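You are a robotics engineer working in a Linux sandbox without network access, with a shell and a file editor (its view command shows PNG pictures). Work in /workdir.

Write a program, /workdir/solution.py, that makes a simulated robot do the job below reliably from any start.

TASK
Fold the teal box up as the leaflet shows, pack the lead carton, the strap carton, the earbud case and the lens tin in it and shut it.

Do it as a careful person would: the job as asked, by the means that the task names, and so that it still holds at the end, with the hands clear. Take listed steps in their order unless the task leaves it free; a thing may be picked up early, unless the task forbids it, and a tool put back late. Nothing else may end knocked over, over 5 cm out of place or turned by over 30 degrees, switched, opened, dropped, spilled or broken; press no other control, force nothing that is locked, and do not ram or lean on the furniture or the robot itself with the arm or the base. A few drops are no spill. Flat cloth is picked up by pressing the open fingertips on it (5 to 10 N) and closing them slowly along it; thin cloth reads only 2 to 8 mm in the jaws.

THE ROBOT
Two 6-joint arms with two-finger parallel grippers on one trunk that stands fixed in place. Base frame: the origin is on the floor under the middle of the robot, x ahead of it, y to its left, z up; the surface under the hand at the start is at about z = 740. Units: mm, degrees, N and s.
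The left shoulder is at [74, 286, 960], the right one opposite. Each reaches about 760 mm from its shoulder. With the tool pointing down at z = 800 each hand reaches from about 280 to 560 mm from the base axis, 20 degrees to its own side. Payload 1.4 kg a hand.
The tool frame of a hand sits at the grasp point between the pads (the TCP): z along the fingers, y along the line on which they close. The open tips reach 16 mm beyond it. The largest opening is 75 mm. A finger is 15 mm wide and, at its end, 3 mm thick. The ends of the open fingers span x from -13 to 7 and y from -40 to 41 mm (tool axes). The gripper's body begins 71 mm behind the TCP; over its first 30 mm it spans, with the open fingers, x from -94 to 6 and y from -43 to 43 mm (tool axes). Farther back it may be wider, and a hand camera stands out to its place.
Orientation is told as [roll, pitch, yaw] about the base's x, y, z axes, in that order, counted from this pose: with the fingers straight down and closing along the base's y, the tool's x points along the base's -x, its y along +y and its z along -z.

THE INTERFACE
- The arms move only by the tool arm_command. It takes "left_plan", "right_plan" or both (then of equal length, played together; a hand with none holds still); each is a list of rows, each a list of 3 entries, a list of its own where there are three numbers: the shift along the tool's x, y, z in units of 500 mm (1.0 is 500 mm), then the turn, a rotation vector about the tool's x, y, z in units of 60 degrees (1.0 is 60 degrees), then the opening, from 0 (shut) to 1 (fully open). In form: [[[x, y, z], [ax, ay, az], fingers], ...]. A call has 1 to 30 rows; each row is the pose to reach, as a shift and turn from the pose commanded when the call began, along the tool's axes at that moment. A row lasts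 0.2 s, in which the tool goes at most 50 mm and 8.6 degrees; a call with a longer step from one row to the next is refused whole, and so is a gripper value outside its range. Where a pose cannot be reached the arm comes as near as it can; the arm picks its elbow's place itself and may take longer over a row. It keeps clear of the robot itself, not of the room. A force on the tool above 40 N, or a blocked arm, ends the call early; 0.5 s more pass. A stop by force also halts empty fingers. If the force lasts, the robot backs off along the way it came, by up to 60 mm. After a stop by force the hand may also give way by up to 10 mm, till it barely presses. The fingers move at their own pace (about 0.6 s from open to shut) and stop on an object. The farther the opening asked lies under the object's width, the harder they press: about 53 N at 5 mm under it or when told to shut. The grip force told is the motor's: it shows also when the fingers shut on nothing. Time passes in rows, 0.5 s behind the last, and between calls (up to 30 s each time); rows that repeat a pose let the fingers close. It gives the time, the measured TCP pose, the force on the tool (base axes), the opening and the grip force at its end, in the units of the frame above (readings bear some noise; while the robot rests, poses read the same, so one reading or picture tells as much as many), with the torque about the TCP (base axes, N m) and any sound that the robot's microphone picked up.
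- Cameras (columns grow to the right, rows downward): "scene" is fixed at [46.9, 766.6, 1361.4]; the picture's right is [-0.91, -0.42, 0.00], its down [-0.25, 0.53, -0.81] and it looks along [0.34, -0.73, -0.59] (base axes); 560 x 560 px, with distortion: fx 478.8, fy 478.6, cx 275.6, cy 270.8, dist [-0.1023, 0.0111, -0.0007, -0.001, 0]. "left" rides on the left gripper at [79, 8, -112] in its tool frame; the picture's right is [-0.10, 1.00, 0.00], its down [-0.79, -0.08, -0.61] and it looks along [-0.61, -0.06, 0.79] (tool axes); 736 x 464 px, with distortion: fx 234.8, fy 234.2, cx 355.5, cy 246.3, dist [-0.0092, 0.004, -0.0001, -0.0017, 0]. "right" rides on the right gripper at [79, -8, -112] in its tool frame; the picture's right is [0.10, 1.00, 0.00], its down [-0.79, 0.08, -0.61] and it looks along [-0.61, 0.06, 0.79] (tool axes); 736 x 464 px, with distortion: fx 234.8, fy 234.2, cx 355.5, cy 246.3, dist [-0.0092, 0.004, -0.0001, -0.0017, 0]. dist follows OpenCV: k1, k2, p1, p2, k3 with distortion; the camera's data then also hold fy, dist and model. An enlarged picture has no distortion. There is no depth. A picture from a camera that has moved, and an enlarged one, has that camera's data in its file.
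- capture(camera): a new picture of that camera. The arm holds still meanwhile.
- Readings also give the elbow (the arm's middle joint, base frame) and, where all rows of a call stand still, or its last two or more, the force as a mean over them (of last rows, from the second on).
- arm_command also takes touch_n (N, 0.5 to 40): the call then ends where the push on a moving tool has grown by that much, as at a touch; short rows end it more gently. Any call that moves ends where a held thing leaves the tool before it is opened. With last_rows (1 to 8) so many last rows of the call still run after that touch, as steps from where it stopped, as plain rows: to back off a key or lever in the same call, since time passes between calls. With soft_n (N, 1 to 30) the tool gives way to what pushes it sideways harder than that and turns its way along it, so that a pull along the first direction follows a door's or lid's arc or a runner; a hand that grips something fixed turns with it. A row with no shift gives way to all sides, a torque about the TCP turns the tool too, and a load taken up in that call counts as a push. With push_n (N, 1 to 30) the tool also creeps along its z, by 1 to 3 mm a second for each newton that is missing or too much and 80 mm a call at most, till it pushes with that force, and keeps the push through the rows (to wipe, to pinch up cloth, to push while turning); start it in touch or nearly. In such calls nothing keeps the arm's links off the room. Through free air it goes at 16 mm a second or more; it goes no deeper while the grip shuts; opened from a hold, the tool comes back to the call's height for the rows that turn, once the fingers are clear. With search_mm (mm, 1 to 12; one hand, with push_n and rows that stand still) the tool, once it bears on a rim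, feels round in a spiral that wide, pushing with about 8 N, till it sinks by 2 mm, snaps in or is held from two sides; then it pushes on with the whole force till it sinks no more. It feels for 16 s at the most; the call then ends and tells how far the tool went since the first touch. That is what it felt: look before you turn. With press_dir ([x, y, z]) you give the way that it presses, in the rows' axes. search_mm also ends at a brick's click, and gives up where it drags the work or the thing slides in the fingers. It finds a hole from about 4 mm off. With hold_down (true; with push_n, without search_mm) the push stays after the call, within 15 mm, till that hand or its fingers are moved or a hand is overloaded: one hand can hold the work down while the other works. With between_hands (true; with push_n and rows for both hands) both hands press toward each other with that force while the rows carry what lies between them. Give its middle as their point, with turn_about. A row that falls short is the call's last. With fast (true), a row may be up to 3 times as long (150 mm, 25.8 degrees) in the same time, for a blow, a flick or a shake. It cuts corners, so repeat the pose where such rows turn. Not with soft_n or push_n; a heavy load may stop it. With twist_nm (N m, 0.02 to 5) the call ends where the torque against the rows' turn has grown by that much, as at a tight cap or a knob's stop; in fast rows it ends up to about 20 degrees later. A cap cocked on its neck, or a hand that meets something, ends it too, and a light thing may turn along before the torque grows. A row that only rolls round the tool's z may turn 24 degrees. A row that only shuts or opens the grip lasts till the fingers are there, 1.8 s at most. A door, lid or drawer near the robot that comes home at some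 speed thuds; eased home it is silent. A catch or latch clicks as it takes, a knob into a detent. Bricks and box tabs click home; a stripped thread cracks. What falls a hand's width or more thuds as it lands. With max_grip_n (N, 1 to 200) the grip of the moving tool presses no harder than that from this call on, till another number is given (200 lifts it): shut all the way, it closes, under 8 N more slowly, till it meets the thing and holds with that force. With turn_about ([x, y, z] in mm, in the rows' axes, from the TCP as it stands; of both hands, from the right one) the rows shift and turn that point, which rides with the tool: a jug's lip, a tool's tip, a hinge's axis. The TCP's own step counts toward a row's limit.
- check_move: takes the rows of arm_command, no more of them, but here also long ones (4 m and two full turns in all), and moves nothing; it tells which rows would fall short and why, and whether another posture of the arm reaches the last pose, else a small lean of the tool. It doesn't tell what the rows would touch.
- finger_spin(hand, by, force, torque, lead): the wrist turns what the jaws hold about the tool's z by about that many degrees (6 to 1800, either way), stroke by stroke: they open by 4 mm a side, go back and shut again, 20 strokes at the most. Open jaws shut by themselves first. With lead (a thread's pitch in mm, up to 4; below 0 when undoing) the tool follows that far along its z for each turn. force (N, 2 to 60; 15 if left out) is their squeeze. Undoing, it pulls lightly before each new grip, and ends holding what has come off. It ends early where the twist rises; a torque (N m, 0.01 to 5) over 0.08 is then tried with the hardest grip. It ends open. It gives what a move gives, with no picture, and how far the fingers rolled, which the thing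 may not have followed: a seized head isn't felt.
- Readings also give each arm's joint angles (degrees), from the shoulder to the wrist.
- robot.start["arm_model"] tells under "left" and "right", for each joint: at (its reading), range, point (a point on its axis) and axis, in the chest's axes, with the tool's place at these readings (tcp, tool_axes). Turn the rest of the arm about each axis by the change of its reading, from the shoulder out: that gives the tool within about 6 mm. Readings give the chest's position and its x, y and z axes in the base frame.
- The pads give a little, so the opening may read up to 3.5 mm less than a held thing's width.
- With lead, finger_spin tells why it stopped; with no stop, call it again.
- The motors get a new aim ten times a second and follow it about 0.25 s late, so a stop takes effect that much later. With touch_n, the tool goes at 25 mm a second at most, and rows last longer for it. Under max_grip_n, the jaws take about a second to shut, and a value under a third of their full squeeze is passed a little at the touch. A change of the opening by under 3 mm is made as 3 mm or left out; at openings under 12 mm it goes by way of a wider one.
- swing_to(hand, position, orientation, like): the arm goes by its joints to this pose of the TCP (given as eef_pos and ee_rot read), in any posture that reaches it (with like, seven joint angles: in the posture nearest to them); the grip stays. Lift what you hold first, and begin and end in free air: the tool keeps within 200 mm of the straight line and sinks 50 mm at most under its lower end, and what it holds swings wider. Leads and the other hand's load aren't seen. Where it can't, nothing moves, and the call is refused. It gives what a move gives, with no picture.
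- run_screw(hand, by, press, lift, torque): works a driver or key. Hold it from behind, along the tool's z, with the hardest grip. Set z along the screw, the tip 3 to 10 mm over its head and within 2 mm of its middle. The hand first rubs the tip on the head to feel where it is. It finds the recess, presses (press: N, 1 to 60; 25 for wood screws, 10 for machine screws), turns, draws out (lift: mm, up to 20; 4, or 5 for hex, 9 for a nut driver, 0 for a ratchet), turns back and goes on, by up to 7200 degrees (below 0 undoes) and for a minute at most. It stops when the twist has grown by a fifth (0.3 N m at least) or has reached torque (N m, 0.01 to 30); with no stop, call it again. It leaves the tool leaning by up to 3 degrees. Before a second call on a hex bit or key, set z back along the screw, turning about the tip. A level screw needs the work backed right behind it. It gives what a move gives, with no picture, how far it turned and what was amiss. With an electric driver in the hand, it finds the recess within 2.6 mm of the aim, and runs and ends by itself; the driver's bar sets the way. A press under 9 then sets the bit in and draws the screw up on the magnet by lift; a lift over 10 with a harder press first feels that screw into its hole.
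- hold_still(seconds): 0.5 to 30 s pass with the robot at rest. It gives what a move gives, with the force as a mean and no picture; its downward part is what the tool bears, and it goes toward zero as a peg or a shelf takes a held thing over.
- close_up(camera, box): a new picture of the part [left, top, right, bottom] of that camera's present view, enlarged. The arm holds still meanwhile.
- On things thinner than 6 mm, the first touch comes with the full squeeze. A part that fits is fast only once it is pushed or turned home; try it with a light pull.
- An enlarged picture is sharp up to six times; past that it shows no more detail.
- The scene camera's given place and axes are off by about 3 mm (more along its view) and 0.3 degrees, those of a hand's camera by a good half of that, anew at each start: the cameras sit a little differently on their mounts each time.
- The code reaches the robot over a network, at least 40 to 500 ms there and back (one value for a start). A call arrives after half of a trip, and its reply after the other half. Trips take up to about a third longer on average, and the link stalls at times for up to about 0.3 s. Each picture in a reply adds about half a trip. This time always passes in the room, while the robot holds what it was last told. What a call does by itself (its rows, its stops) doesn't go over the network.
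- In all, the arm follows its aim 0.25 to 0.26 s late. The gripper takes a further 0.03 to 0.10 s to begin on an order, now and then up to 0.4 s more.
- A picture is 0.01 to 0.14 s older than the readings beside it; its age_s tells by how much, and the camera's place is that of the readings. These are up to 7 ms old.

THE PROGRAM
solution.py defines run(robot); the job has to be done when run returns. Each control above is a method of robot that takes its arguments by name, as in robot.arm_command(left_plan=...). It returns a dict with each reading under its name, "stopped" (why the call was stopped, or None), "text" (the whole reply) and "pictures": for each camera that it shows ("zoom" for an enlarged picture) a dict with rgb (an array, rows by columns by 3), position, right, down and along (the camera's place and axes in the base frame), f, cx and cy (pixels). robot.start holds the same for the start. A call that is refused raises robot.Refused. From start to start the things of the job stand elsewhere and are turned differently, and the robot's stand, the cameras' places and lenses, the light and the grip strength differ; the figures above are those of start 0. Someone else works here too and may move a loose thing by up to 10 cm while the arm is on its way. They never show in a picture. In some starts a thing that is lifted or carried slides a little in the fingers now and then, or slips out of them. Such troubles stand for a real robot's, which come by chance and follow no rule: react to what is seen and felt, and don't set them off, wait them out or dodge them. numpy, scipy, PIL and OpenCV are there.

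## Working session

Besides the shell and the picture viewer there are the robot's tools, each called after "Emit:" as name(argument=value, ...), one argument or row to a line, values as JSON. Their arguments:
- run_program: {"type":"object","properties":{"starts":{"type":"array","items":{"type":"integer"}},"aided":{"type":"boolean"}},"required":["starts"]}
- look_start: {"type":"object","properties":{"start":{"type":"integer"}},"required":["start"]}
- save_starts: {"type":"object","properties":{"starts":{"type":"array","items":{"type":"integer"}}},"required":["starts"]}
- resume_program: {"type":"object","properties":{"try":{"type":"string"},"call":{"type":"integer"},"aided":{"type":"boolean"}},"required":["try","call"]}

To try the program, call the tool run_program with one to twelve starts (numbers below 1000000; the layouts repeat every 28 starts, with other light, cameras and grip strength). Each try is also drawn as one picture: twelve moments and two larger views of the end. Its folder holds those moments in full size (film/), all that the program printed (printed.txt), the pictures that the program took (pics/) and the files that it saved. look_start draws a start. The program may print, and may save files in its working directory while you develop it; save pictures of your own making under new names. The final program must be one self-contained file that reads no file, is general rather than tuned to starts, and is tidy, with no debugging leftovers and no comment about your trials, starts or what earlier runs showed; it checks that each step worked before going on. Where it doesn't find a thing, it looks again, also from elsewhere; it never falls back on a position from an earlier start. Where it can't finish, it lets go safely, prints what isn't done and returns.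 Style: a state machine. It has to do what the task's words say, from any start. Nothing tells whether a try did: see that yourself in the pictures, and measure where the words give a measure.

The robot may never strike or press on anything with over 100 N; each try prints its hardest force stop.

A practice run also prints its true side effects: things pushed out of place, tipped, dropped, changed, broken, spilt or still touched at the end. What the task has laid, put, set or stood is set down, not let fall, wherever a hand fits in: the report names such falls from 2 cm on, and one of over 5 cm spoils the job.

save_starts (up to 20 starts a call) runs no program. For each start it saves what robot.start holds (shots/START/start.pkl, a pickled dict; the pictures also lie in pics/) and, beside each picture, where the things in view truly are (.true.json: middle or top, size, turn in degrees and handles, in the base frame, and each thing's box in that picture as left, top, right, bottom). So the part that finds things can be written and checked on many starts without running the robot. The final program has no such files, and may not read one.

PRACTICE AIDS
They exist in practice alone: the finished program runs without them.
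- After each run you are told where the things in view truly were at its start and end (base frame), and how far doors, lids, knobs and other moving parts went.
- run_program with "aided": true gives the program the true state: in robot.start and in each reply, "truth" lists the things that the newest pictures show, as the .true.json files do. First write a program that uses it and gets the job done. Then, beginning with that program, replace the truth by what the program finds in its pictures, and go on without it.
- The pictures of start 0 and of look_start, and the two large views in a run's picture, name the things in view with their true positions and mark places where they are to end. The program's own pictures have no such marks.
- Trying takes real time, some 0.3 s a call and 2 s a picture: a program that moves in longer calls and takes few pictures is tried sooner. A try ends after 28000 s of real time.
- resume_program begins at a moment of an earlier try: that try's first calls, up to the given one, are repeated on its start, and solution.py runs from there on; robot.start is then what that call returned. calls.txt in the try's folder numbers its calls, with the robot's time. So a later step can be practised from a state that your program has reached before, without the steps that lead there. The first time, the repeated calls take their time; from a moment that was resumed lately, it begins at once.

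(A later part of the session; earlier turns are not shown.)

```bash
cd /workdir && wc -l src/* && cat src/e_folds.py
```

```text
   107 src/a_geom.py
   278 src/b_arms.py
   449 src/c_sight.py
   264 src/d_bench.py
   568 src/e_folds.py
   239 src/f_things.py
   109 src/g_shut.py
    99 src/h_job.py
  2113 total


# -------------------------------------------------------------------- folds

NEAR = -U               # the box's side that faces the robot while it is folded

STANDS = 76.0           # angle from which a side wall or an ear counts as folded
WING_IN = 82.0

# Where the box stands for each step (x, y, turn), for a table's edge at each x of EDGES.
EDGES = (210, 300, 350)
STANCES = {
    "left side": ((390, 160, 30), (469, 160, 30), (507, 160, 40)),
    "right side": ((380, 160, 30), (385, 160, 30), (444, 160, 40)),
    "back ears": ((375, 130, -5), (378, 130, -5), (408, 135, -3)),
    "front ears": ((376, 25, -15), (380, 25, -15), (400, 10, -16)),
    "front": ((380, 22, -7), (380, 22, -7), (402, 22, -7)),
    "lid": ((420, -40, 0),) * 3,
    "left wing": ((502, -58, 13),) * 3,
    "right wing": ((440, -30, 32),) * 3,
}
BLANK_STANCES = list(STANCES)[:5]       # in these the front wall still lies on the table
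BLANK = np.concatenate(card_outlines(dict.fromkeys(HINGES, 0.0)))


def stance(bench, name):
    return Frame.on_table(*(np.interp(bench.edge, EDGES, values) for values in zip(*STANCES[name])))


def short_of_leaflet(bench, pose):
    """The pose, drawn towards the robot till the flat blank keeps off the back of the table."""
    limit = max(595, bench.edge + 355, bench.box(BLANK)[:, 0].max())
    return Frame(t=-U * max(pose(BLANK)[:, 0].max() - limit, 0)) @ pose


def set_up(bench, name):
    """Make room, and bring the box to where a step needs it, by a side wall that stands."""
    goal = stance(bench, name)

    def way(option):
        grip = side_grip(*option)
        return [grip.at(back=55), grip.at(), *bench.on_the_way(grip.at(), goal)[::-1], bench.on_the_way(grip.at(back=55), goal)[-1]]

    def side_grip(wall, lean, side):
        return Grip(bench, wall, PANELS[wall].hinge + PANELS[wall].outward * 36, PANELS[wall].outward, V * side, lean)

    clear_way(bench)
    for _ in range(3):
        distance, angle = apart(bench.box, goal)
        if distance < 13 and angle < 4:
            return
        walls = [wall for wall in ("left side", "right side") if bench.angles[wall] > STANDS - 6]
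        grip = side_grip(*bench.choose(bench.left, way, product(walls, (10, 20, 0, 30), (1, -1))))
        grasp(bench, bench.left, grip)
        bench.carry(bench.left, goal)
        let_go(bench, bench.left, grip, {})
        bench.locate()
    raise Trouble("the box does not come to its place")


class Grip:
    """A hold on a panel by its two faces, given as it would be on the flat blank."""

    def __init__(self, bench, name, spot, come_from, camera_side, lean):
        self.bench, self.name = bench, name
        z = -come_from * cos(lean) - camera_side * sin(lean)
        x = camera_side * cos(lean) - come_from * sin(lean)
        self.frame = Frame(np.array([x, np.cross(z, x), z]).T, vec(*spot[:2], CARD / 2))

    def at(self, angles={}, gap=0.0, push=ZERO, back=0.0):
        """The way point for these angles of the hinges, drawn back along the fingers."""
        frame = self.bench.panel(self.name, **angles) @ self.frame
        return At(frame(-W * back), frame.R, gap, push)

    def ready(self, angles={}, back=0.0):
        """The way point for open fingers about the panel as it stands, with the hand turned as for these angles."""
        return drawn_back(self.at(angles, 44.0)._replace(tip=self.at().tip), back)


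class Flap:
    """A panel that lies on the table, with the place on its free edge where a hand takes it."""

    def __init__(self, hinges, edge, camera_side):
        self.hinges, self.name, self.camera_side = hinges, list(hinges)[-1], camera_side   # hinges: shares of a bend
        root = PANELS[list(hinges)[0]]
        self.edge, self.out, self.axis = vec(*edge[:2], 0), root.outward, root.axis
        self.length = (self.edge - root.hinge) @ self.out

    def bent(self, angle):
        return {name: angle * share for name, share in self.hinges.items()}

    def angle(self, bench):
        return sum(bench.angles[name] for name in self.hinges)

    def edge_at(self, bench, angle):
        return bench.panel(self.name, **self.bent(angle))(self.edge)

    def measure(self, bench, arm, low, high):
        others = self.angle(bench) - bench.angles[self.name]
        bench.look(arm, {self.name: (low - others, high - others)})
        bench.angles.update(self.bent(self.angle(bench)))


def pinch_up(bench, arm, flap):
    """Raise a flap's edge: one fingertip holds the card down, the other takes the edge up."""
    length, out = flap.length, flap.out
    wide = min(OPEN, length + 23)

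    def outer(roll, gap, height=0.0, force=0.0, share=1.0):
        at = finger(flap.edge + out * 7 + W * (height + 6 * sin(lean)),
                    turn(flap.axis, roll) @ leaning(flap.camera_side, lean), out, gap, -W * force)
        return at._replace(lever=at.lever * share)

    def inner(roll, force, gap=length - 8, share=1.0):
        tip = flap.edge - out * (span - 7) + W * (CARD + 6 * sin(lean) + 3 * sin(max(roll, 0)))
        at = finger(tip, turn(flap.axis, roll) @ leaning(flap.camera_side, lean), -out, span, -W * force)
        return at._replace(gap=gap, lever=at.lever * share)

    span = length + 16
    for top, lean in product((36, 32, 28, 24, 20), (0, 6, 12, 18, 24)):
        if arm.reaches(bench.box, [outer(-3, wide, 60), outer(-6, wide, force=9), inner(-2, 23), inner(top, 23)]):
            break
    else:
        raise Trouble(f"the {arm.name} hand cannot reach the edge of the {flap.name}")
    bench.travel(arm, outer(-3, wide, 60))
    bench.look(arm)
    bench.move(arm, outer(-3, wide, 9))
    bench.arms.settle(arm)
    bench.bear_down(arm, outer(-3, wide, share=0), 9)
    bench.move(arm, outer(-3, length + 7, force=9, share=0), outer(-6, length + 7, force=9),
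               outer(-6, span, force=9), outer(-2, span, force=9, share=0))
    force = bench.bear_down(arm, inner(-2, 0, span, 0.7), 23)
    bench.move(arm, *[inner(-2, force, share=0.7)] * 4, inner(0, force), inner(5, force), spin=2, max_grip_n=9)
    note("squeeze", top, lean, arm.opening - length, arm.squeeze, arm.force)
    span = arm.opening
    if span > length - 4:
        bench.move(arm, inner(7, force), inner(top, force), spin=2, max_grip_n=15)
        note("rolled", arm.opening - length, arm.squeeze, arm.force)
        bench.wait()
        bench.move(arm, inner(top * KEPT, force), spin=4)
    bench.move(arm, At(gap=wide, push=-W * 8), At(push=ZERO), max_grip_n=200)
    bench.move(arm, At(bench.tip(arm) + out * 8 + W * 25), outer(0, wide, 70))
    bench.angles.update(flap.bent(top * KEPT))
    flap.measure(bench, arm, 0, 50)


def take(bench, arm, flap, tilt, lean):
    """Close the fingers on a raised flap while rising with it, till it lies between the pads."""
    start = flap.angle(bench) - 1
    R = turn(flap.axis, -tilt) @ leaning(flap.camera_side, lean)
    down = turn(flap.axis, -tilt) @ -W
    bite = min((flap.edge_at(bench, start)[2] - 6 * sin(abs(lean)) * cos(tilt) - 0.5) / cos(tilt), 14)
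    wide = min(OPEN, flap.length * cos(start + tilt) + 16)

    def at(angle, gap, force=np.interp(start + tilt, (15, 45), (13, 4)), shift=ZERO):
        tip = flap.edge_at(bench, angle) + down * bite + shift
        return finger(tip, R, flap.out, gap, -W * force)._replace(lever=ZERO)

    bench.travel(arm, at(start, wide, 0, flap.out * 6 + W * 60))
    bench.look(arm)
    bench.move(arm, at(start, wide, 0, flap.out * 6 + W * 12))
    bench.arms.settle(arm)
    way, angle = [at(start, wide, 2, flap.out * 6), at(start, wide - 10)], start
    for gap in np.arange(wide - 14, 12, -3.5):
        way.append(at(angle, gap))
        angle = max(start, np.degrees(np.arctan2(bite, gap) + np.arcsin(CARD / np.hypot(bite, gap))) - tilt)
    way += [at(min(angle + 5, 90 - tilt), 0.0)] * 3 + [at(90 - tilt, 0.0, 4)]
    bench.move(arm, *way, speed=4)
    note("taken", bite, arm.opening, arm.squeeze, arm.force)
    bench.check_grip(arm)
    bench.angles.update(flap.bent(90 - tilt))
    return Grip(bench, flap.name, flap.edge - flap.out * bite, flap.out, flap.camera_side, lean)


def grasp(bench, arm, grip, angles={}, back=55.0):
    """Come at a standing panel along the fingers, and close them on it."""
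    bench.travel(arm, grip.ready(angles, back))
    bench.look(arm)
    close_on(bench, arm, grip, angles)


def close_on(bench, arm, grip, angles):
    bench.move(arm, grip.ready(angles, 42), grip.ready(angles))
    bench.arms.settle(arm)
    bench.move(arm, *[grip.ready(angles)._replace(gap=0.0)] * 3, grip.at(angles), speed=8)
    bench.check_grip(arm)


def let_go(bench, arm, grip, angles, back=55.0, gap=30.0):
    """Follow the card as it springs back to these angles, open, and draw back."""
    bench.angles.update(angles)
    bench.move(arm, grip.at(), grip.at(gap=gap), grip.at(gap=gap), spin=5, speed=8)
    bench.move(arm, grip.at(gap=gap, back=back))


def get_hold_of(bench, arm, flap):
    """Raise a flap's edge till a finger can get under it."""
    for _ in range(6):
        if flap.angle(bench) >= 11:
            return
        pinch_up(bench, arm, flap)
    raise Trouble(f"the edge of the {flap.name} does not come up")


def lay_over(bench, arm, grip, flap, hand_top, goal):
    """Fold a gripped wall inwards as far as the hand turns, then on with one finger, and come back."""
    name = flap.name
    radius = (grip.frame.t - PANELS[name].hinge) @ flap.out

    def force(angle):
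        down = min(24, 6.0 * angle / (radius * (max(-cos(angle), 0) + 0.25 * sin(angle))))
        return -(W + 0.22 * flap.out) * down

    def tight(angle, share):
        return grip.at({name: angle}, push=force(angle) * share)

    def loose(angle):
        back = turn(flap.axis, angle) @ -W
        return finger(grip.at({name: angle}).tip + back * CARD / 2, grip.at({name: hand_top}).R, back, 14, force(angle))

    first = bench.angles[name]
    bench.move(arm, *[tight(a, np.interp(a, (first, 110), (0.3, 1))) for a in np.linspace(first, hand_top, 6)[1:]], spin=4)
    bench.move(arm, *[loose(a) for a in np.linspace(hand_top + 4, goal, 5)], loose(goal), speed=3)
    miss = (arm.tip_in(bench.box).t - bench.tip(arm))[2]
    bench.move(arm, loose(goal)._replace(push=force(goal) - W * miss))
    bench.wait()
    bench.move(arm, *[loose(a) for a in np.linspace(goal, hand_top, 4)[1:]], *[tight(hand_top, 0.7)] * 2, speed=4)
    bench.move(arm, *[tight(a, np.interp(a, (90, hand_top), (0.1, 0.7))) for a in np.linspace(hand_top, 90, 4)[1:]], spin=5)


def side_flap(name, camera_side):
    wall = PANELS[name]
    return Flap({name: 1.0}, wall.hinge + wall.outward * wall.length + camera_side * 25, camera_side)


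def take_options(bench, flap, tilt, lean):
    """Way points that stand for those of taking a flap."""
    R = turn(flap.axis, -tilt) @ leaning(flap.camera_side, lean)
    return [At(flap.edge - flap.out * 25, R, push=-W * 13), At(flap.edge - flap.out * 25 + W * 70, R)]


def turning(bench):
    """The poses through which the blank goes, anticlockwise, till its lid points to the left."""
    yaws = np.linspace(bench.box.yaw % 360, 348, 9)[1:] if abs(bench.box.yaw) > 60 else ()
    return [short_of_leaflet(bench, Frame.on_table(max(400, bench.edge + 150), 170, yaw)) for yaw in yaws]


def turn_round(bench):
    """Turn a blank whose lid points to the right, by the side wall that faces the robot."""
    arm, flap, poses = bench.left, side_flap("right side", -V), turning(bench)

    def way(option):
        held = Grip(bench, flap.name, flap.edge - flap.out * 10, flap.out, -V, option[1]).at({flap.name: 98})
        return take_options(bench, flap, *option) + [bench.on_the_way(held, pose)[-1] for pose in poses]

    clear_way(bench)
    get_hold_of(bench, arm, flap)
    grip = take(bench, arm, flap, *bench.choose(arm, way, product((15, 8, 0), (0, -8, -16, 8))))
    bench.angles[flap.name] = 98
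    bench.move(arm, grip.at(push=ZERO))
    for pose in poses:
        bench.carry(arm, pose)
    let_go(bench, arm, grip, {}, gap=44.0)
    bench.angles[flap.name] *= KEPT


def fold_side(bench, name):
    """Stand a side wall up."""
    arm, flap, goal = bench.left, side_flap(name, V), stance(bench, name)

    def way(option):
        hand_top, tilt, lean = option
        grip = Grip(bench, name, flap.edge - flap.out * 10, flap.out, V, lean)
        return [bench.on_the_way(grip.at({name: hand_top}), goal)[-1], *take_options(bench, flap, tilt, lean)]

    if name == "right side":
        set_up(bench, name)
    else:
        clear_way(bench)
        edge = np.clip(bench.box(flap.edge), (max(300, bench.edge + 30), 60, 0), (370, 240, TABLE_Z))
        bench.slide(short_of_leaflet(bench, Frame(bench.box.R, edge - bench.box.R @ flap.edge)).t)
    get_hold_of(bench, arm, flap)
    hand_top, tilt, lean = bench.choose(arm, way, product((135, 130, 125, 120), (15, 8, 0), (0, 8, 16, 24)))
    note("side", hand_top, tilt, lean)
    grip = take(bench, arm, flap, tilt, lean)
    if max(vec(*apart(bench.box, goal)) / (15, 5)) > 1:
        bench.carry(arm, goal)
    lay_over(bench, arm, grip, flap, hand_top, 155)
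    let_go(bench, arm, grip, {name: 90, **{name.replace("side", end + " ear"): -20 for end in ("front", "back")}})


def twist_plan(bench, arm, name, spot, come_from, goal, leans):
    """The grip with which the hand turns a standing panel farthest towards the goal, and its first and last angle."""
    angle, outward = bench.angles[name], PANELS[name].outward
    plans = []
    for lean, ahead, camera_side in product(leans, (0, 15, 28), (outward, -outward)):
        grip = Grip(bench, name, spot, come_from, camera_side, lean)
        first = last = angle + np.clip(goal - angle, -ahead, ahead)
        if arm.reaches(bench.box, [grip.ready({name: first}, 50), grip.ready({name: first}), grip.at({name: first})]):
            for further in np.linspace(first, goal, int(abs(goal - first) / 8) + 2)[1:]:
                if not arm.reaches(bench.box, [grip.at({name: further})]):
                    break
                last = further
            if last == goal:
                return grip, first, last
            plans.append((grip, first, last))
    if not plans:
        raise Trouble(f"the {arm.name} hand cannot reach the {name}")
    return min(plans, key=lambda plan: abs(goal - plan[2]))


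def twist(bench, arm, grip, first, last):
    """Turn a gripped panel on its crease, let the crease set, and let the panel go."""
    name, rest = grip.name, max(last * KEPT, first)
    note(name, first, last, np.degrees(np.arcsin(grip.frame.R[:, 2] @ PANELS[name].outward)))
    bench.move(arm, *[grip.at({name: angle}) for angle in np.linspace(first, last, 12)], grip.at({name: last}))
    bench.wait()
    note("twisted", arm.opening, (arm.joints - arm.aim)[-1])
    bench.check_grip(arm)
    bench.move(arm, *[grip.at({name: angle}) for angle in np.linspace(last, rest, 6)])
    let_go(bench, arm, grip, {name: rest}, back=50)


def fold_ear(bench, name):
    """Turn an ear inwards; the other hand holds the box."""
    ear, end = PANELS[name], name.split()[1]
    side = PANELS[ear.parent]
    arm, holder, held = (bench.right, bench.left, V * 200) if end == "front" else (bench.left, bench.right, vec(15, -160, 0))
    set_up(bench, end + " ears")
    bench.hold(holder, held, 12)
    for _ in range(2):
        if bench.angles[name] < STANDS + 4:
            spot = side.hinge + side.outward * 26 + ear.outward * 110
            grip, first, last = twist_plan(bench, arm, name, spot, side.outward, 150, (0, 10, -10, 20))
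            grasp(bench, arm, grip, {name: first}, back=50)
            twist(bench, arm, grip, first, last)


ROLL_OVER = Flap({"top": 0.2, "inner": 0.8}, vec(0, -187.5), NEAR)


def hold_by_back(bench):
    """Have the left hand hold the box down, well away from the front wall; returns the force told."""
    if bench.angles["back"] > 15:
        return bench.press_on(bench.left, At(vec(0, 48, CARD + 2), leaning(NEAR, 20), 0.0), 20)
    return bench.hold(bench.left, V * 110, 20, leans=(30, 35, 25, 20))


def raise_front(bench):
    """Fold the front wall up by the edge of its roll-over."""
    arm, holder, flap = bench.right, bench.left, ROLL_OVER

    def hinges(front, slope):
        return {"front": front, **flap.bent(slope - front)}

    def way(option):
        top, lean = option
        return take_options(bench, flap, 15, lean) + [
            Grip(bench, "inner", flap.edge - flap.out * 12, flap.out, NEAR, lean).at(hinges(90, top))]

    def at(front, slope, push, down):
        point = grip.at(hinges(front, slope), push=V * push - W * down)
        return point._replace(lever=bench.panel("front", front=front)(PANELS["top"].hinge) - point.tip)

    set_up(bench, "front")
    get_hold_of(bench, arm, flap)
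    force = hold_by_back(bench)
    top, lean = bench.choose(arm, way, product((110, 105, 100, 95), (0, 8, 16, 24)))
    note("front", top, lean)
    grip = take(bench, arm, flap, 15, lean)
    up = [at(a, np.interp(a, (0, 45), (75, top)), np.interp(a, (0, 35), (0, 6)), 4) for a in range(9, 91, 9)]
    bench.against(arm, up, holder, force, speed=4, spin=3)
    bench.wait(5)
    down = [at(a, top - (90 - a) * 0.6, np.interp(a, (53, 90), (0, 4)), 2) for a in (80, 70, 60, 53)]
    bench.against(arm, down, holder, force, speed=5, spin=4)
    let_go(bench, arm, grip, hinges(53, top - 22))
    bench.angles.update(front=43, top=8, inner=33)


# front wall, its top, inner wall, the finger's distance from the crease, the hand's tilt, its opening, its push
ROLL = ((62, 6, 40, 38, 20, 56, 1.5), (75, 8, 50, 38, 20, 56, 3), (83, 11, 62, 38, 20, 56, 3), (88, 15, 75, 38, 20, 56, 4),
        (90, 15, 95, 38, 15, 52, 5), (90, 15, 110, 39, 8, 46, 6), (90, 18, 125, 41, 0, 40, 6))


def roll_over(bench, arm, along):
    """Push the inner wall over the ears and down, with the front wall between the open fingers."""
    def rolling(front, top, inner, radius, tilt, gap, push, off=0.0):
        frame = bench.panel("inner", front=front, top=top, inner=inner)
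        return finger(frame(along + V * (-136.3 - radius) - W * (off + 1.5)), turn(U, tilt) @ leaning(NEAR, -10),
                      V, gap, frame.R[:, 2] * push)

    now = [bench.angles["front"], *ROLL_OVER.bent(ROLL_OVER.angle(bench)).values()]
    bench.travel(arm, rolling(*now, 60, 20, 56, 0, 15))
    bench.look(arm)
    bench.move(arm, rolling(*now, 38, 20, 56, 0, 12))
    bench.arms.settle(arm)
    bench.move(arm, rolling(*now, 38, 20, 56, 0), *[rolling(*np.maximum(now, stop[:3]), *stop[3:]) for stop in ROLL],
               speed=5, spin=3)


def lock_front(bench):
    """Roll the inner wall in, and press the double wall down till its tabs click home."""
    arm, along, R = bench.right, NEAR * 65, leaning(NEAR, -25)

    def astride_wall(v, height, gap, push, lever=ZERO):
        return At(along + vec(0, v, height), R, gap, -W * push, lever)

    set_up(bench, "front")
    hold_by_back(bench)
    if bench.angles["front"] < UPRIGHT:
        bench.arms.clicks = 0
        roll_over(bench, arm, along)
        bench.angles.update(front=55, top=20, inner=80)
        bench.move(arm, astride_wall(-66, 26, 30.0, 5), speed=4)
    else:
        bench.travel(arm, astride_wall(-73.4, 90, 36.0, 0))
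        bench.look(arm)
        bench.move(arm, astride_wall(-73.4, 26, 36.0, 0), speed=10)
    bench.move(arm, *[astride_wall(-73.4, 26, 0.0, 0)] * 5, speed=4)
    note("pinched", arm.opening)
    bench.wait(3)
    bench.move(arm, *[At(gap=13.0)] * 3)
    for push in (14, 20, 24, 27, 30, 30, 30):
        if bench.arms.clicks < 2:
            bench.move(arm, *[astride_wall(-73.4, 15, 13.0, push, R @ vec(-85, 0, -87))] * 4, speed=3)
            bench.move(arm, *[At(gap=0.0)] * 5, *[At(gap=13.0)] * 5)
            note("press", push, arm.tip_in(bench.box).t, arm.force, arm.opening, bench.arms.clicks)
    bench.move(arm, astride_wall(-73.4, 22, 13.0, 0), At(gap=26.0), At(), astride_wall(-73.4, 90, 26.0, 0))
    if bench.arms.clicks:
        bench.angles.update(LOCKED)


def on_front(gap=0.0, lean=15, along=0.0):
    """The way point for a hold on the locked front wall."""
    return At(vec(along, -73.4, 26), leaning(NEAR, lean), gap, ZERO)


def take_front(bench, arm, at):
    bench.travel(arm, drawn_back(at._replace(gap=40.0), 70))
    bench.look(arm)
    bench.move(arm, drawn_back(at._replace(gap=40.0), 45), at._replace(gap=40.0))
    bench.arms.settle(arm)
    bench.move(arm, *[at] * 4)
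    bench.check_grip(arm, 9.0)


def leave_front(bench, arm, at):
    bench.move(arm, at, at._replace(gap=40.0), At(), At(), drawn_back(at._replace(gap=40.0), 70))


def present(bench, name):
    """Have the right hand hold the box by its front wall, where a step needs it."""
    arm = bench.right
    clear_way(bench)
    take_front(bench, arm, on_front())
    bench.carry(arm, stance(bench, name))
    bench.move(arm, At(push=-W * 10))
    bench.check_grip(arm, 9.0)


def hands_off(bench):
    bench.park(bench.left)
    leave_front(bench, bench.right, on_front())


def stand_tray(bench):
    """Have the box stand where it is packed and shut, with the hands free."""
    distance, angle = apart(bench.box, stance(bench, "lid"))
    if distance > 22 or angle > 7:
        present(bench, "lid")
        hands_off(bench)
        bench.locate()


def crease_back(bench):
    """Tip the tray over the back wall's crease, so that the lid comes off the table."""
    arm, hinge = bench.left, PANELS["back"].hinge

    def tipped(at, angle, push=0.0):
        frame = Frame.about(hinge, turn(U, -angle)) @ Frame(at.R, at.tip)
        return At(frame.t, frame.R, at.gap, -W * push, hinge - frame.t)

    def way(option):
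        at = on_front(0.0, *option)
        return drawn_back(at, 70), at, tipped(at, 40), tipped(at, 80)

    set_up(bench, "front")
    at = on_front(0.0, *bench.choose(arm, way, product((15, 20, 25, 10), (-20, -40))))
    take_front(bench, arm, at)
    bench.move(arm, *[tipped(at, a, 1 + a * 0.11) for a in range(8, 81, 8)], speed=12, spin=4)
    bench.wait()
    bench.move(arm, *[tipped(at, a, max(0, (a - 45) / 4)) for a in range(70, -1, -10)], speed=14, spin=5)
    leave_front(bench, arm, at)
    bench.angles["back"] = 33


def behind_lid(bench, back, lid, distance, slope, push=0.0, off=0.0):
    """The way point for the shut fingertips on the lid's outside, that far from its crease."""
    frame = bench.panel("lid", back=back, lid=lid)
    return At(frame(vec(0, 129.7 + distance, -3 - off)), turn(U, slope - 90) @ leaning(NEAR, 30), 0.0, frame.R[:, 2] * push)


def go_behind_lid(bench, distance):
    """Bring the left hand's fingertips close behind the lid."""
    arm, near = bench.left, behind_lid(bench, bench.angles["back"], bench.angles["lid"], distance, 21, off=16)
    away = drawn_back(near, 165 - distance / 2)
    bench.travel(arm, bench.drawn_in(arm, away._replace(tip=away.tip + V * 20)), 210)
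    bench.move(arm, drawn_back(near, 60), near)


def raise_back(bench):
    """Stand the back wall up by the lid, and let its crease set."""
    arm = bench.left
    present(bench, "lid")
    go_behind_lid(bench, 120)
    back, lid = bench.angles["back"], bench.angles["lid"]
    way = [(back, lid, 120, 21, 0), (50, 5, 110, 22, 1), (70, 15, 80, 25, 2), (80, 21, 60, 28, 3), (90, 26, 48, 30, 3.5)]
    bench.move(arm, *[behind_lid(bench, *stop) for stop in way], speed=10)
    bench.wait()
    way = [(70, 20, 70, 25, 1), (50, 15, 100, 22, 0), (35, 8, 120, 21, 0)]
    bench.move(arm, *[behind_lid(bench, *stop) for stop in way], speed=14)
    bench.move(arm, drawn_back(behind_lid(bench, *way[-1]), 100))
    bench.angles.update(back=44, lid=10)
    bench.back_set = True
    bench.rise(arm, 250)
    hands_off(bench)


def off_lid_edge(bench, grip, angles, gap):
    """The way point in front of a grip on the lid's edge, as far from it as the arm reaches."""
    def way(option):
        return [grip.at(angles, gap, back=option[0])._replace(tip=grip.at(angles, back=option[0]).tip + NEAR * option[1])]

    return way(bench.choose(bench.left, way, product((110, 95, 80, 65, 50), (0, 20, -20))))[0]


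def take_lid_edge(bench, grip, angles):
    """Close the left hand on a panel that hangs on the lid."""
    arm = bench.left
    bench.arms.swing(bench.box, {arm: off_lid_edge(bench, grip, angles, 44.0)})
    close_on(bench, arm, grip, angles)


def fold_wing(bench, name):
    """Turn a wing in, so far that it will slip inside the side wall; the hand leans so as not to jam on the lid."""
    arm = bench.left
    present(bench, name)
    for _ in range(2):
        if bench.angles[name] < WING_IN:
            grip, first, last = twist_plan(bench, arm, name, PANELS[name].outward * 122 + V * 238, V, 152, (-15, -8, 0))
            take_lid_edge(bench, grip, {name: first})
            twist(bench, arm, grip, first, last)
            bench.move(arm, off_lid_edge(bench, grip, {}, 30.0))
    hands_off(bench)


def fold_flap(bench):
    """Crease the lid's flap so far only that it will still press on the inner wall."""
    arm, grip, names = bench.left, Grip(bench, "flap", vec(0, 300), V, NEAR, 20), ("back", "lid", "flap")
    present(bench, "lid")
    take_lid_edge(bench, grip, {})
    first, last, rest = vec(*[bench.angles[name] for name in names]), vec(22, 3, 104), vec(34, 9, 57)
    bench.move(arm, *[grip.at(dict(zip(names, stop))) for stop in np.linspace(first, last, 7)[1:]], speed=15)
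    bench.wait(5)
    bench.move(arm, *[grip.at(dict(zip(names, stop))) for stop in np.linspace(last, rest, 4)[1:]])
    let_go(bench, arm, grip, dict(zip(names, rest)), back=40, gap=36.0)
    bench.move(arm, At(bench.tip(arm) + vec(-30, 70, 30), turn(U, -45) @ grip.at().R))
    hands_off(bench)
```

```bash
cd /workdir && cat src/d_bench.py && cat src/h_job.py
```

```text
# ---------------------------------------------------------------- the bench

KEPT = 0.585            # share of a fold that a crease keeps
SETTING = 6.0           # seconds that it takes to set
CLEAR = 120.0           # height at which the fingertips pass over the walls
GRIND = 0.45            # friction of the card on the table

# Joint angles at which a hand's camera sees the middle of the table, each time from another side.
POSTURES = {
    "left": ((50, 20, 105, 15, 115, 100), (35, 35, 60, 65, 85, 75), (-10, 10, 105, 60, 50, 35),
             (-15, 5, 105, 55, 70, -10), (45, 5, 130, 50, 125, -75)),
    "right": ((55, 25, 95, 30, 115, 20), (10, 5, 125, 15, 60, -15), (10, 20, 100, 30, 55, -40),
              (5, 25, 95, 40, 50, -20), (-5, 20, 125, 70, 40, 35)),
}


def leaning(camera_side, lean=0.0):
    """Fingers down, the camera on the given side, and the hand leaning to that side."""
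    return tool(heading(camera_side) - 180, -lean)


def finger(tip, R, side, gap, push=ZERO):
    """The way point that puts the fingertip on the given side of the hand at tip."""
    half = R[:, 1] * np.sign(R[:, 1] @ side) * gap / 2
    return At(tip - half, R, gap, push, half)


def drawn_back(at, length):
    return at._replace(tip=at.tip - at.R[:, 2] * length)


class Bench:
    """The arms, and what is known of the table, the box and the things."""

    def __init__(self, robot):
        self.arms = Arms(robot)
        self.left, self.right = self.arms.left, self.arms.right
        self.scene = Picture(robot.start["pictures"]["scene"])
        self.edge = None            # x of the table's near edge
        self.box = Frame(t=W * TABLE_Z)
        self.angles = dict.fromkeys(HINGES, 0.0)
        self.back_set = False
        self.things = {}
        self.packed = set()

    def panel(self, name, **angles):
        """Where a panel is in the box's frame, with these hinges at other angles."""
        return panel_frames(WORLD, {**self.angles, **angles})[name]

    def in_box(self, at):
        """A way point of the base frame, in the box's frame."""
        return at._replace(tip=self.box.inverse()(at.tip), R=self.box.R.T @ at.R)

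    def tip(self, arm):
        return arm.aim_in(self.box).t

    def own_side(self, arm):
        return V * np.sign(self.box.R[1, 1]) * (1 if arm is self.left else -1)

    def choose(self, arm, plan, options):
        """The first option for which the arm reaches all of the plan's way points."""
        for option in options:
            if arm.reaches(self.box, plan(option)):
                return option
        raise Trouble(f"the {arm.name} hand cannot reach the place")

    # ---- moving

    def move(self, arm, *way, **options):
        self.arms.move(self.box, {arm: way}, **options)

    def wait(self, seconds=SETTING):
        self.arms.call("hold_still", seconds=seconds)

    def drawn_in(self, arm, at):
        """The way point, moved towards the shoulder or away from it as far as the arm needs."""
        home = unit((self.box.inverse()(arm.chain.points[0]) - at.tip) * (1, 1, 0))
        shift = self.choose(arm, lambda shift: [at._replace(tip=at.tip + home * shift)],
                            (0, 15, -15, 30, -30, 45, -45, 60, 80, 100))
        return at._replace(tip=at.tip + home * shift)

    def rise(self, arm, height=CLEAR):
        now = arm.aim_in(self.box)
        if now.t[2] < height - 10:
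            self.move(arm, At(push=ZERO), self.drawn_in(arm, At(now.t + W * (height - now.t[2]), now.R)), speed=25)

    def travel(self, arm, at, height=CLEAR):
        """Up, over and down to a way point."""
        self.rise(arm, height)
        above = at._replace(tip=at.tip + W * max(height - at.tip[2], 0))
        self.arms.swing(self.box, {arm: self.drawn_in(arm, above)})
        self.move(arm, at)

    def park(self, *arms):
        """Take the arms up and away, the higher hand first."""
        for arm in sorted(arms, key=lambda arm: -self.tip(arm)[2]):
            if np.abs(arm.aim - PARKED).max() > 1:
                self.rise(arm)
                self.arms.play({arm: arm.by_joints(PARKED, arm.gap)})

    def let_all_go(self):
        """Open both hands where they are, draw them back and park them."""
        for arm in (self.right, self.left):
            arm.start_over()
            now = arm.aim_in(self.box)
            if arm.opening > 25 and arm.squeeze > 10:
                self.attempt(self.move, arm, At(now.t * (1, 1, 0) + W * 8), speed=8)
            if arm.opening > 0.5:
                self.attempt(self.move, arm, *[At(gap=min(OPEN, arm.opening + 22))] * 4, max_grip_n=200)
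            now = arm.aim_in(self.box)
            if now.t[2] < 260:
                self.attempt(self.move, arm, drawn_back(At(now.t + W * 8, now.R), 50), speed=12)
                self.attempt(self.rise, arm, 230)
            self.attempt(self.arms.play, {arm: arm.by_joints(PARKED, arm.gap)})
            self.attempt(self.arms.anchor, arm)

    def attempt(self, action, *arguments, **options):
        try:
            action(*arguments, **options)
        except Trouble:
            self.left.start_over()
            self.right.start_over()

    # ---- looking

    def overview(self, middle, reach):
        """An enlarged picture of the scene camera that takes in a part of the table."""
        self.park(self.left, self.right)
        corners = self.scene.project(middle + vec(*reach) * list(product((-1, 1), (-1, 1), (0, 1))))
        low, high = np.maximum(corners.min(0), 0), np.minimum(corners.max(0), self.scene.width)
        half = (high - low).max() / 2
        centre = np.clip((low + high) / 2, half, self.scene.width - half)
        return self.arms.picture("scene", [*(centre - half), *(centre + half)])

    def view_from(self, arm, x, y):
        """A picture of that hand, from high over a place on the table."""
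        at = At(vec(x, y, TABLE_Z + 245), leaning(arm.chain.points[0] - vec(x, y, 0), 15), OPEN)
        self.travel(arm, self.drawn_in(arm, self.in_box(at)))
        return self.arms.picture(arm.name)

    def locate(self, ranges={}):
        """Find the box afresh, and the angles of the hinges given; the hands' cameras stand in for the scene's."""
        self.park(self.left, self.right)
        self.scene = self.arms.picture("scene")
        yaws = range(0, 360, 45) if self.edge is None else self.box.yaw + vec(0, -35, 35)
        for arm, place in ((None, None), (self.left, (340, 160)), (self.right, (340, -90))):
            picture = self.view_from(arm, *place) if arm else self.scene
            self.park(self.left, self.right)
            pose, merit = find_box(picture, self.angles, ranges, yaws)
            if merit > 0.4:
                fit = measure_box(picture if arm else self.overview(pose(V * 50), (170, 240, 60)), pose, self.angles, ranges)
                if fit.share > 0.5:
                    self.box = fit.pose.laid_flat()
                    self.angles = {**fit.angles, **(LOCKED if fit.angles["front"] > UPRIGHT else {})}
                    return fit.pose
        raise Trouble("the box is not to be seen")

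    def look(self, arm, ranges={}):
        """Find the box, and the angles of the hinges given, in a picture of that hand."""
        fit = measure_box(self.arms.picture(arm.name), self.box.laid_flat(), self.angles, ranges)
        if fit.matched < 40 or fit.share < 0.5:
            raise Trouble(f"the {arm.name} hand does not see the box as expected")
        self.box = fit.pose
        self.angles.update({name: fit.angles[name] for name in ranges})

    def calibrate(self):
        """Find how far the joints and the scene camera are off, from pictures of the flat blank."""
        before, views = self.locate(), []
        for k, arm in enumerate((self.left, self.right)):
            for posture in POSTURES[arm.name]:
                self.arms.play({arm: arm.by_joints(vec(*posture), 0.0)})
                fit = measure_box(self.arms.picture(arm.name), self.box, self.angles, {}, ROUGH)
                if fit.matched > 100 and fit.share > 0.7:
                    views.append((k, arm.chain, arm.joints - arm.chain.offsets, arm.tip_in(fit.pose) @ Frame(t=-W * TIP)))
            self.park(arm)
        seen = self.locate()
        if apart(before, seen)[0] > 4 or min(sum(view[0] == k for view in views) for k in (0, 1)) < 3:
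            raise Trouble("the pictures of the blank do not agree")

        def box_at(shift):
            return Frame.on_table(*(vec(*seen.t[:2], seen.yaw) + shift))

        def misses(values):
            parts = [values / np.r_[[2.0] * 12, 8, 8, 1]]
            for k, chain, joints, tcp in views:
                reckoned, sighted = chain.forward(joints + values[6 * k:6 * k + 6])[0], box_at(values[12:]) @ tcp
                parts += [reckoned.t - sighted.t, 4 * to_rotvec(reckoned.R @ sighted.R.T)]
            return np.concatenate(parts)

        best = least_squares(misses, np.zeros(15), loss="soft_l1")
        note("calibrated", len(views), best.x, np.sqrt(np.mean(best.fun[15:] ** 2)))
        self.left.chain.offsets, self.right.chain.offsets = best.x[:6], best.x[6:12]
        self.arms.scene_correction = box_at(best.x[12:]) @ seen.inverse() @ self.arms.scene_correction

    # ---- holding and shifting the box

    @staticmethod
    def check_grip(arm, thickness=CARD):
        if not -2.0 < arm.opening - thickness < 3.5 or arm.opening < 1:
            raise Trouble(f"the {arm.name} hand has not got the card between its pads")

    def bear_down(self, arm, at, force):
        """Press with that force where the hand stands; the readings correct the first guess."""
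        self.move(arm, *[at._replace(push=-W * push) for push in (0, 0, 1, 2, 3.5, force * 0.8)], speed=3)
        force = force * 0.8 + np.clip(force - arm.force[2], -8, 8)
        self.move(arm, At(push=-W * force, lever=at.lever))
        return force

    def press_on(self, arm, at, force):
        """Come down on the card along the fingers, and press; returns the force told."""
        self.travel(arm, drawn_back(at, 90), 100)
        self.look(arm)
        self.move(arm, at._replace(tip=at.tip + W * 12))
        return self.bear_down(arm, at, force)

    def hold(self, arm, spot, force, leans=(22, 27, 32, 16, 10)):
        """Hold the box down at a spot with the shut fingers; returns the force told."""
        def way(lean):
            at = At(spot + W * (CARD + 6 * sin(lean)), leaning(self.own_side(arm), lean), 0.0)
            return at, drawn_back(at, 90)

        return self.press_on(arm, way(self.choose(arm, way, leans))[0], force)

    def against(self, arm, way, holder, force, **options):
        """Lead one hand along the way while the holder takes up its push."""
        counter = [At(push=-W * force - 0.5 * at.push * (1, 1, 0)) for at in way]
        self.arms.move(self.box, {arm: way, holder: counter}, **options)

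    def slide(self, goal):
        """Slide the flat blank to a place, with the fingertips on its bottom; it does not turn that way."""
        arm, follows = self.left, 0.7       # the share of the hand's way that the card goes along
        for _ in range(5):
            start, distance = self.box.t, np.linalg.norm(goal - self.box.t)
            if distance < 18:
                return
            shift = self.box.R.T @ unit(goal - start) * min(distance / follows, 130)
            home = unit(self.box.inverse()(arm.chain.points[0]) * (1, 1, 0))

            def way(option):
                nearer, lean, bearing = option
                on = At(V * 25 + home * nearer + W * (CARD + 6 * sin(lean)), leaning(turn(W, bearing) @ home, lean), 0.0)
                return [on._replace(tip=on.tip + step) for step in (ZERO, shift, W * 80, shift + W * 80)]

            on, end = way(self.choose(arm, way, product((0, 40), (15, 25, 5, 33), (0, 30, -30))))[:2]
            down = self.press_on(arm, on, 10)
            self.move(arm, At(push=unit(shift) * GRIND * 10 - W * down), At(end.tip), At(push=-W * down), At(push=ZERO), speed=12)
            self.locate()
            follows = np.clip(np.linalg.norm(self.box.t - start) / np.linalg.norm(shift), 0.5, 1)
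        raise Trouble("the blank does not slide to its place")

    def on_the_way(self, at, goal):
        """Way points for a hand that holds the box and brings it to a pose."""
        count = int(max(vec(*apart(self.box, goal)) / (40, 12))) + 1
        steps = [self.box.inverse() @ between(self.box, goal, share) for share in np.arange(1, count + 1) / count]
        return [At(step(at.tip), step.R @ at.R, push=ZERO) for step in steps]

    def carry(self, arm, goal):
        """Bring the box to a pose over the table, by what the hand has in its grip."""
        held = arm.aim_in(self.box)
        self.move(arm, *self.on_the_way(At(held.t, held.R), goal), speed=12, spin=4)
        self.box = goal
        self.arms.settle(arm)


# -------------------------------------------------------- the state machine

def look_round(bench):
    """Find the box and the table's near edge."""
    bench.calibrate()
    bench.locate()
    table = bench.scene.from_above(Frame.on_table(500, 150, 0), (400, 350))
    covered = table(bench.scene.tints()["wood"] | (bench.scene.teal > 0.25)).mean(0)
    bench.edge = 100 + np.argmax(covered > 0.35)
    note("edge", bench.edge)


# What a state does, how its work is told to be done, the hinges to measure after it, and the states that it builds on.
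State = namedtuple("State", "action done ranges needs", defaults=({}, ()))
LID = {"back": (10, 92), "lid": (-10, 100)}
TRAY = ["lock the front wall", "raise the back wall"]


def beyond(name, angle):
    return lambda bench: bench.angles[name] > angle


def side_state(name):
    ears = {name.replace("side", end + " ear"): (-80, 15) for end in ("front", "back")}
    return State(lambda bench: fold_side(bench, name), beyond(name, STANDS), {name: (0, 120), **ears})


def ear_state(name, side):
    return State(lambda bench: fold_ear(bench, name), beyond(name, STANDS - 6), {name: (-80, 120)}, [side])


def wing_state(name):
    return State(lambda bench: fold_wing(bench, name), beyond(name, WING_IN), {"back": (20, 60), name: (-10, 110)}, TRAY)


STATES = {
    "find the box": State(look_round, lambda bench: bench.edge is not None),
    "turn the box round": State(turn_round, lambda bench: not turning(bench), {"right side": (0, 100)}),
    "fold the near side wall": side_state("left side"),
    "fold the far side wall": side_state("right side"),
    "turn the near back ear in": ear_state("left back ear", "fold the near side wall"),
    "turn the far back ear in": ear_state("right back ear", "fold the far side wall"),
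    "turn the near front ear in": ear_state("left front ear", "fold the near side wall"),
    "turn the far front ear in": ear_state("right front ear", "fold the far side wall"),
    "fold the front wall": State(raise_front, beyond("front", 30), {"front": (0, 70), "inner": (-10, 70)}),
    "lock the front wall": State(lock_front, lambda bench: bench.angles["front"] > UPRIGHT and bench.arms.clicks >= 2,
                                 {"front": (0, 94), "inner": (0, 140)}, ["fold the front wall"]),
    "crease the back wall": State(crease_back, beyond("back", 20), {"back": (0, 60)}, ["lock the front wall"]),
    "raise the back wall": State(raise_back, lambda bench: bench.back_set and bench.angles["back"] > 25,
                                 {"back": (0, 70), "lid": (-10, 30)}, ["lock the front wall", "crease the back wall"]),
    "fold the near wing": wing_state("left wing"),
    "fold the far wing": wing_state("right wing"),
    "fold the flap": State(fold_flap, beyond("flap", 40), {"back": (15, 60), "flap": (-10, 90)}, TRAY),
    "pack the things": State(pack, lambda bench: len(bench.packed) == len(THINGS)),
    "shut the lid": State(shut, lambda bench: bench.angles["back"] + bench.angles["lid"] > 174, {**LID, "flap": (10, 90)},
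                          TRAY + ["fold the near wing", "fold the far wing", "fold the flap"]),
}
TRIES = 8


def following(bench, name):
    """The first state from this one on that is not done, or else one that it builds on and that has come undone."""
    def first_undone(names):
        return next((other for other in names if not STATES[other].done(bench)), None)

    name = first_undone(list(STATES)[list(STATES).index(name):])
    while name and first_undone(STATES[name].needs):
        name = first_undone(STATES[name].needs)
    return name


def carry_out(bench, name):
    """Go from state to state. Each ends with the hands clear and with a look at what it has done."""
    tries = Counter()
    while name and tries[name] < TRIES:
        tries[name] += 1
        try:
            try:
                STATES[name].action(bench)
                bench.park(bench.left, bench.right)
            except Trouble as trouble:
                print(f"Trouble in '{name}': {trouble}.")
                bench.let_all_go()
            bench.locate(STATES[name].ranges)
            name = following(bench, name)
        except Trouble as trouble:
            print(f"Trouble after '{name}': {trouble}.")
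            bench.let_all_go()
    if name:
        names = list(STATES)
        print("Not done: " + ", ".join(names[names.index(name):]) + ".")
    else:
        print("The box is folded, packed and shut.")


def run(robot):
    carry_out(Bench(robot), "find the box")
```

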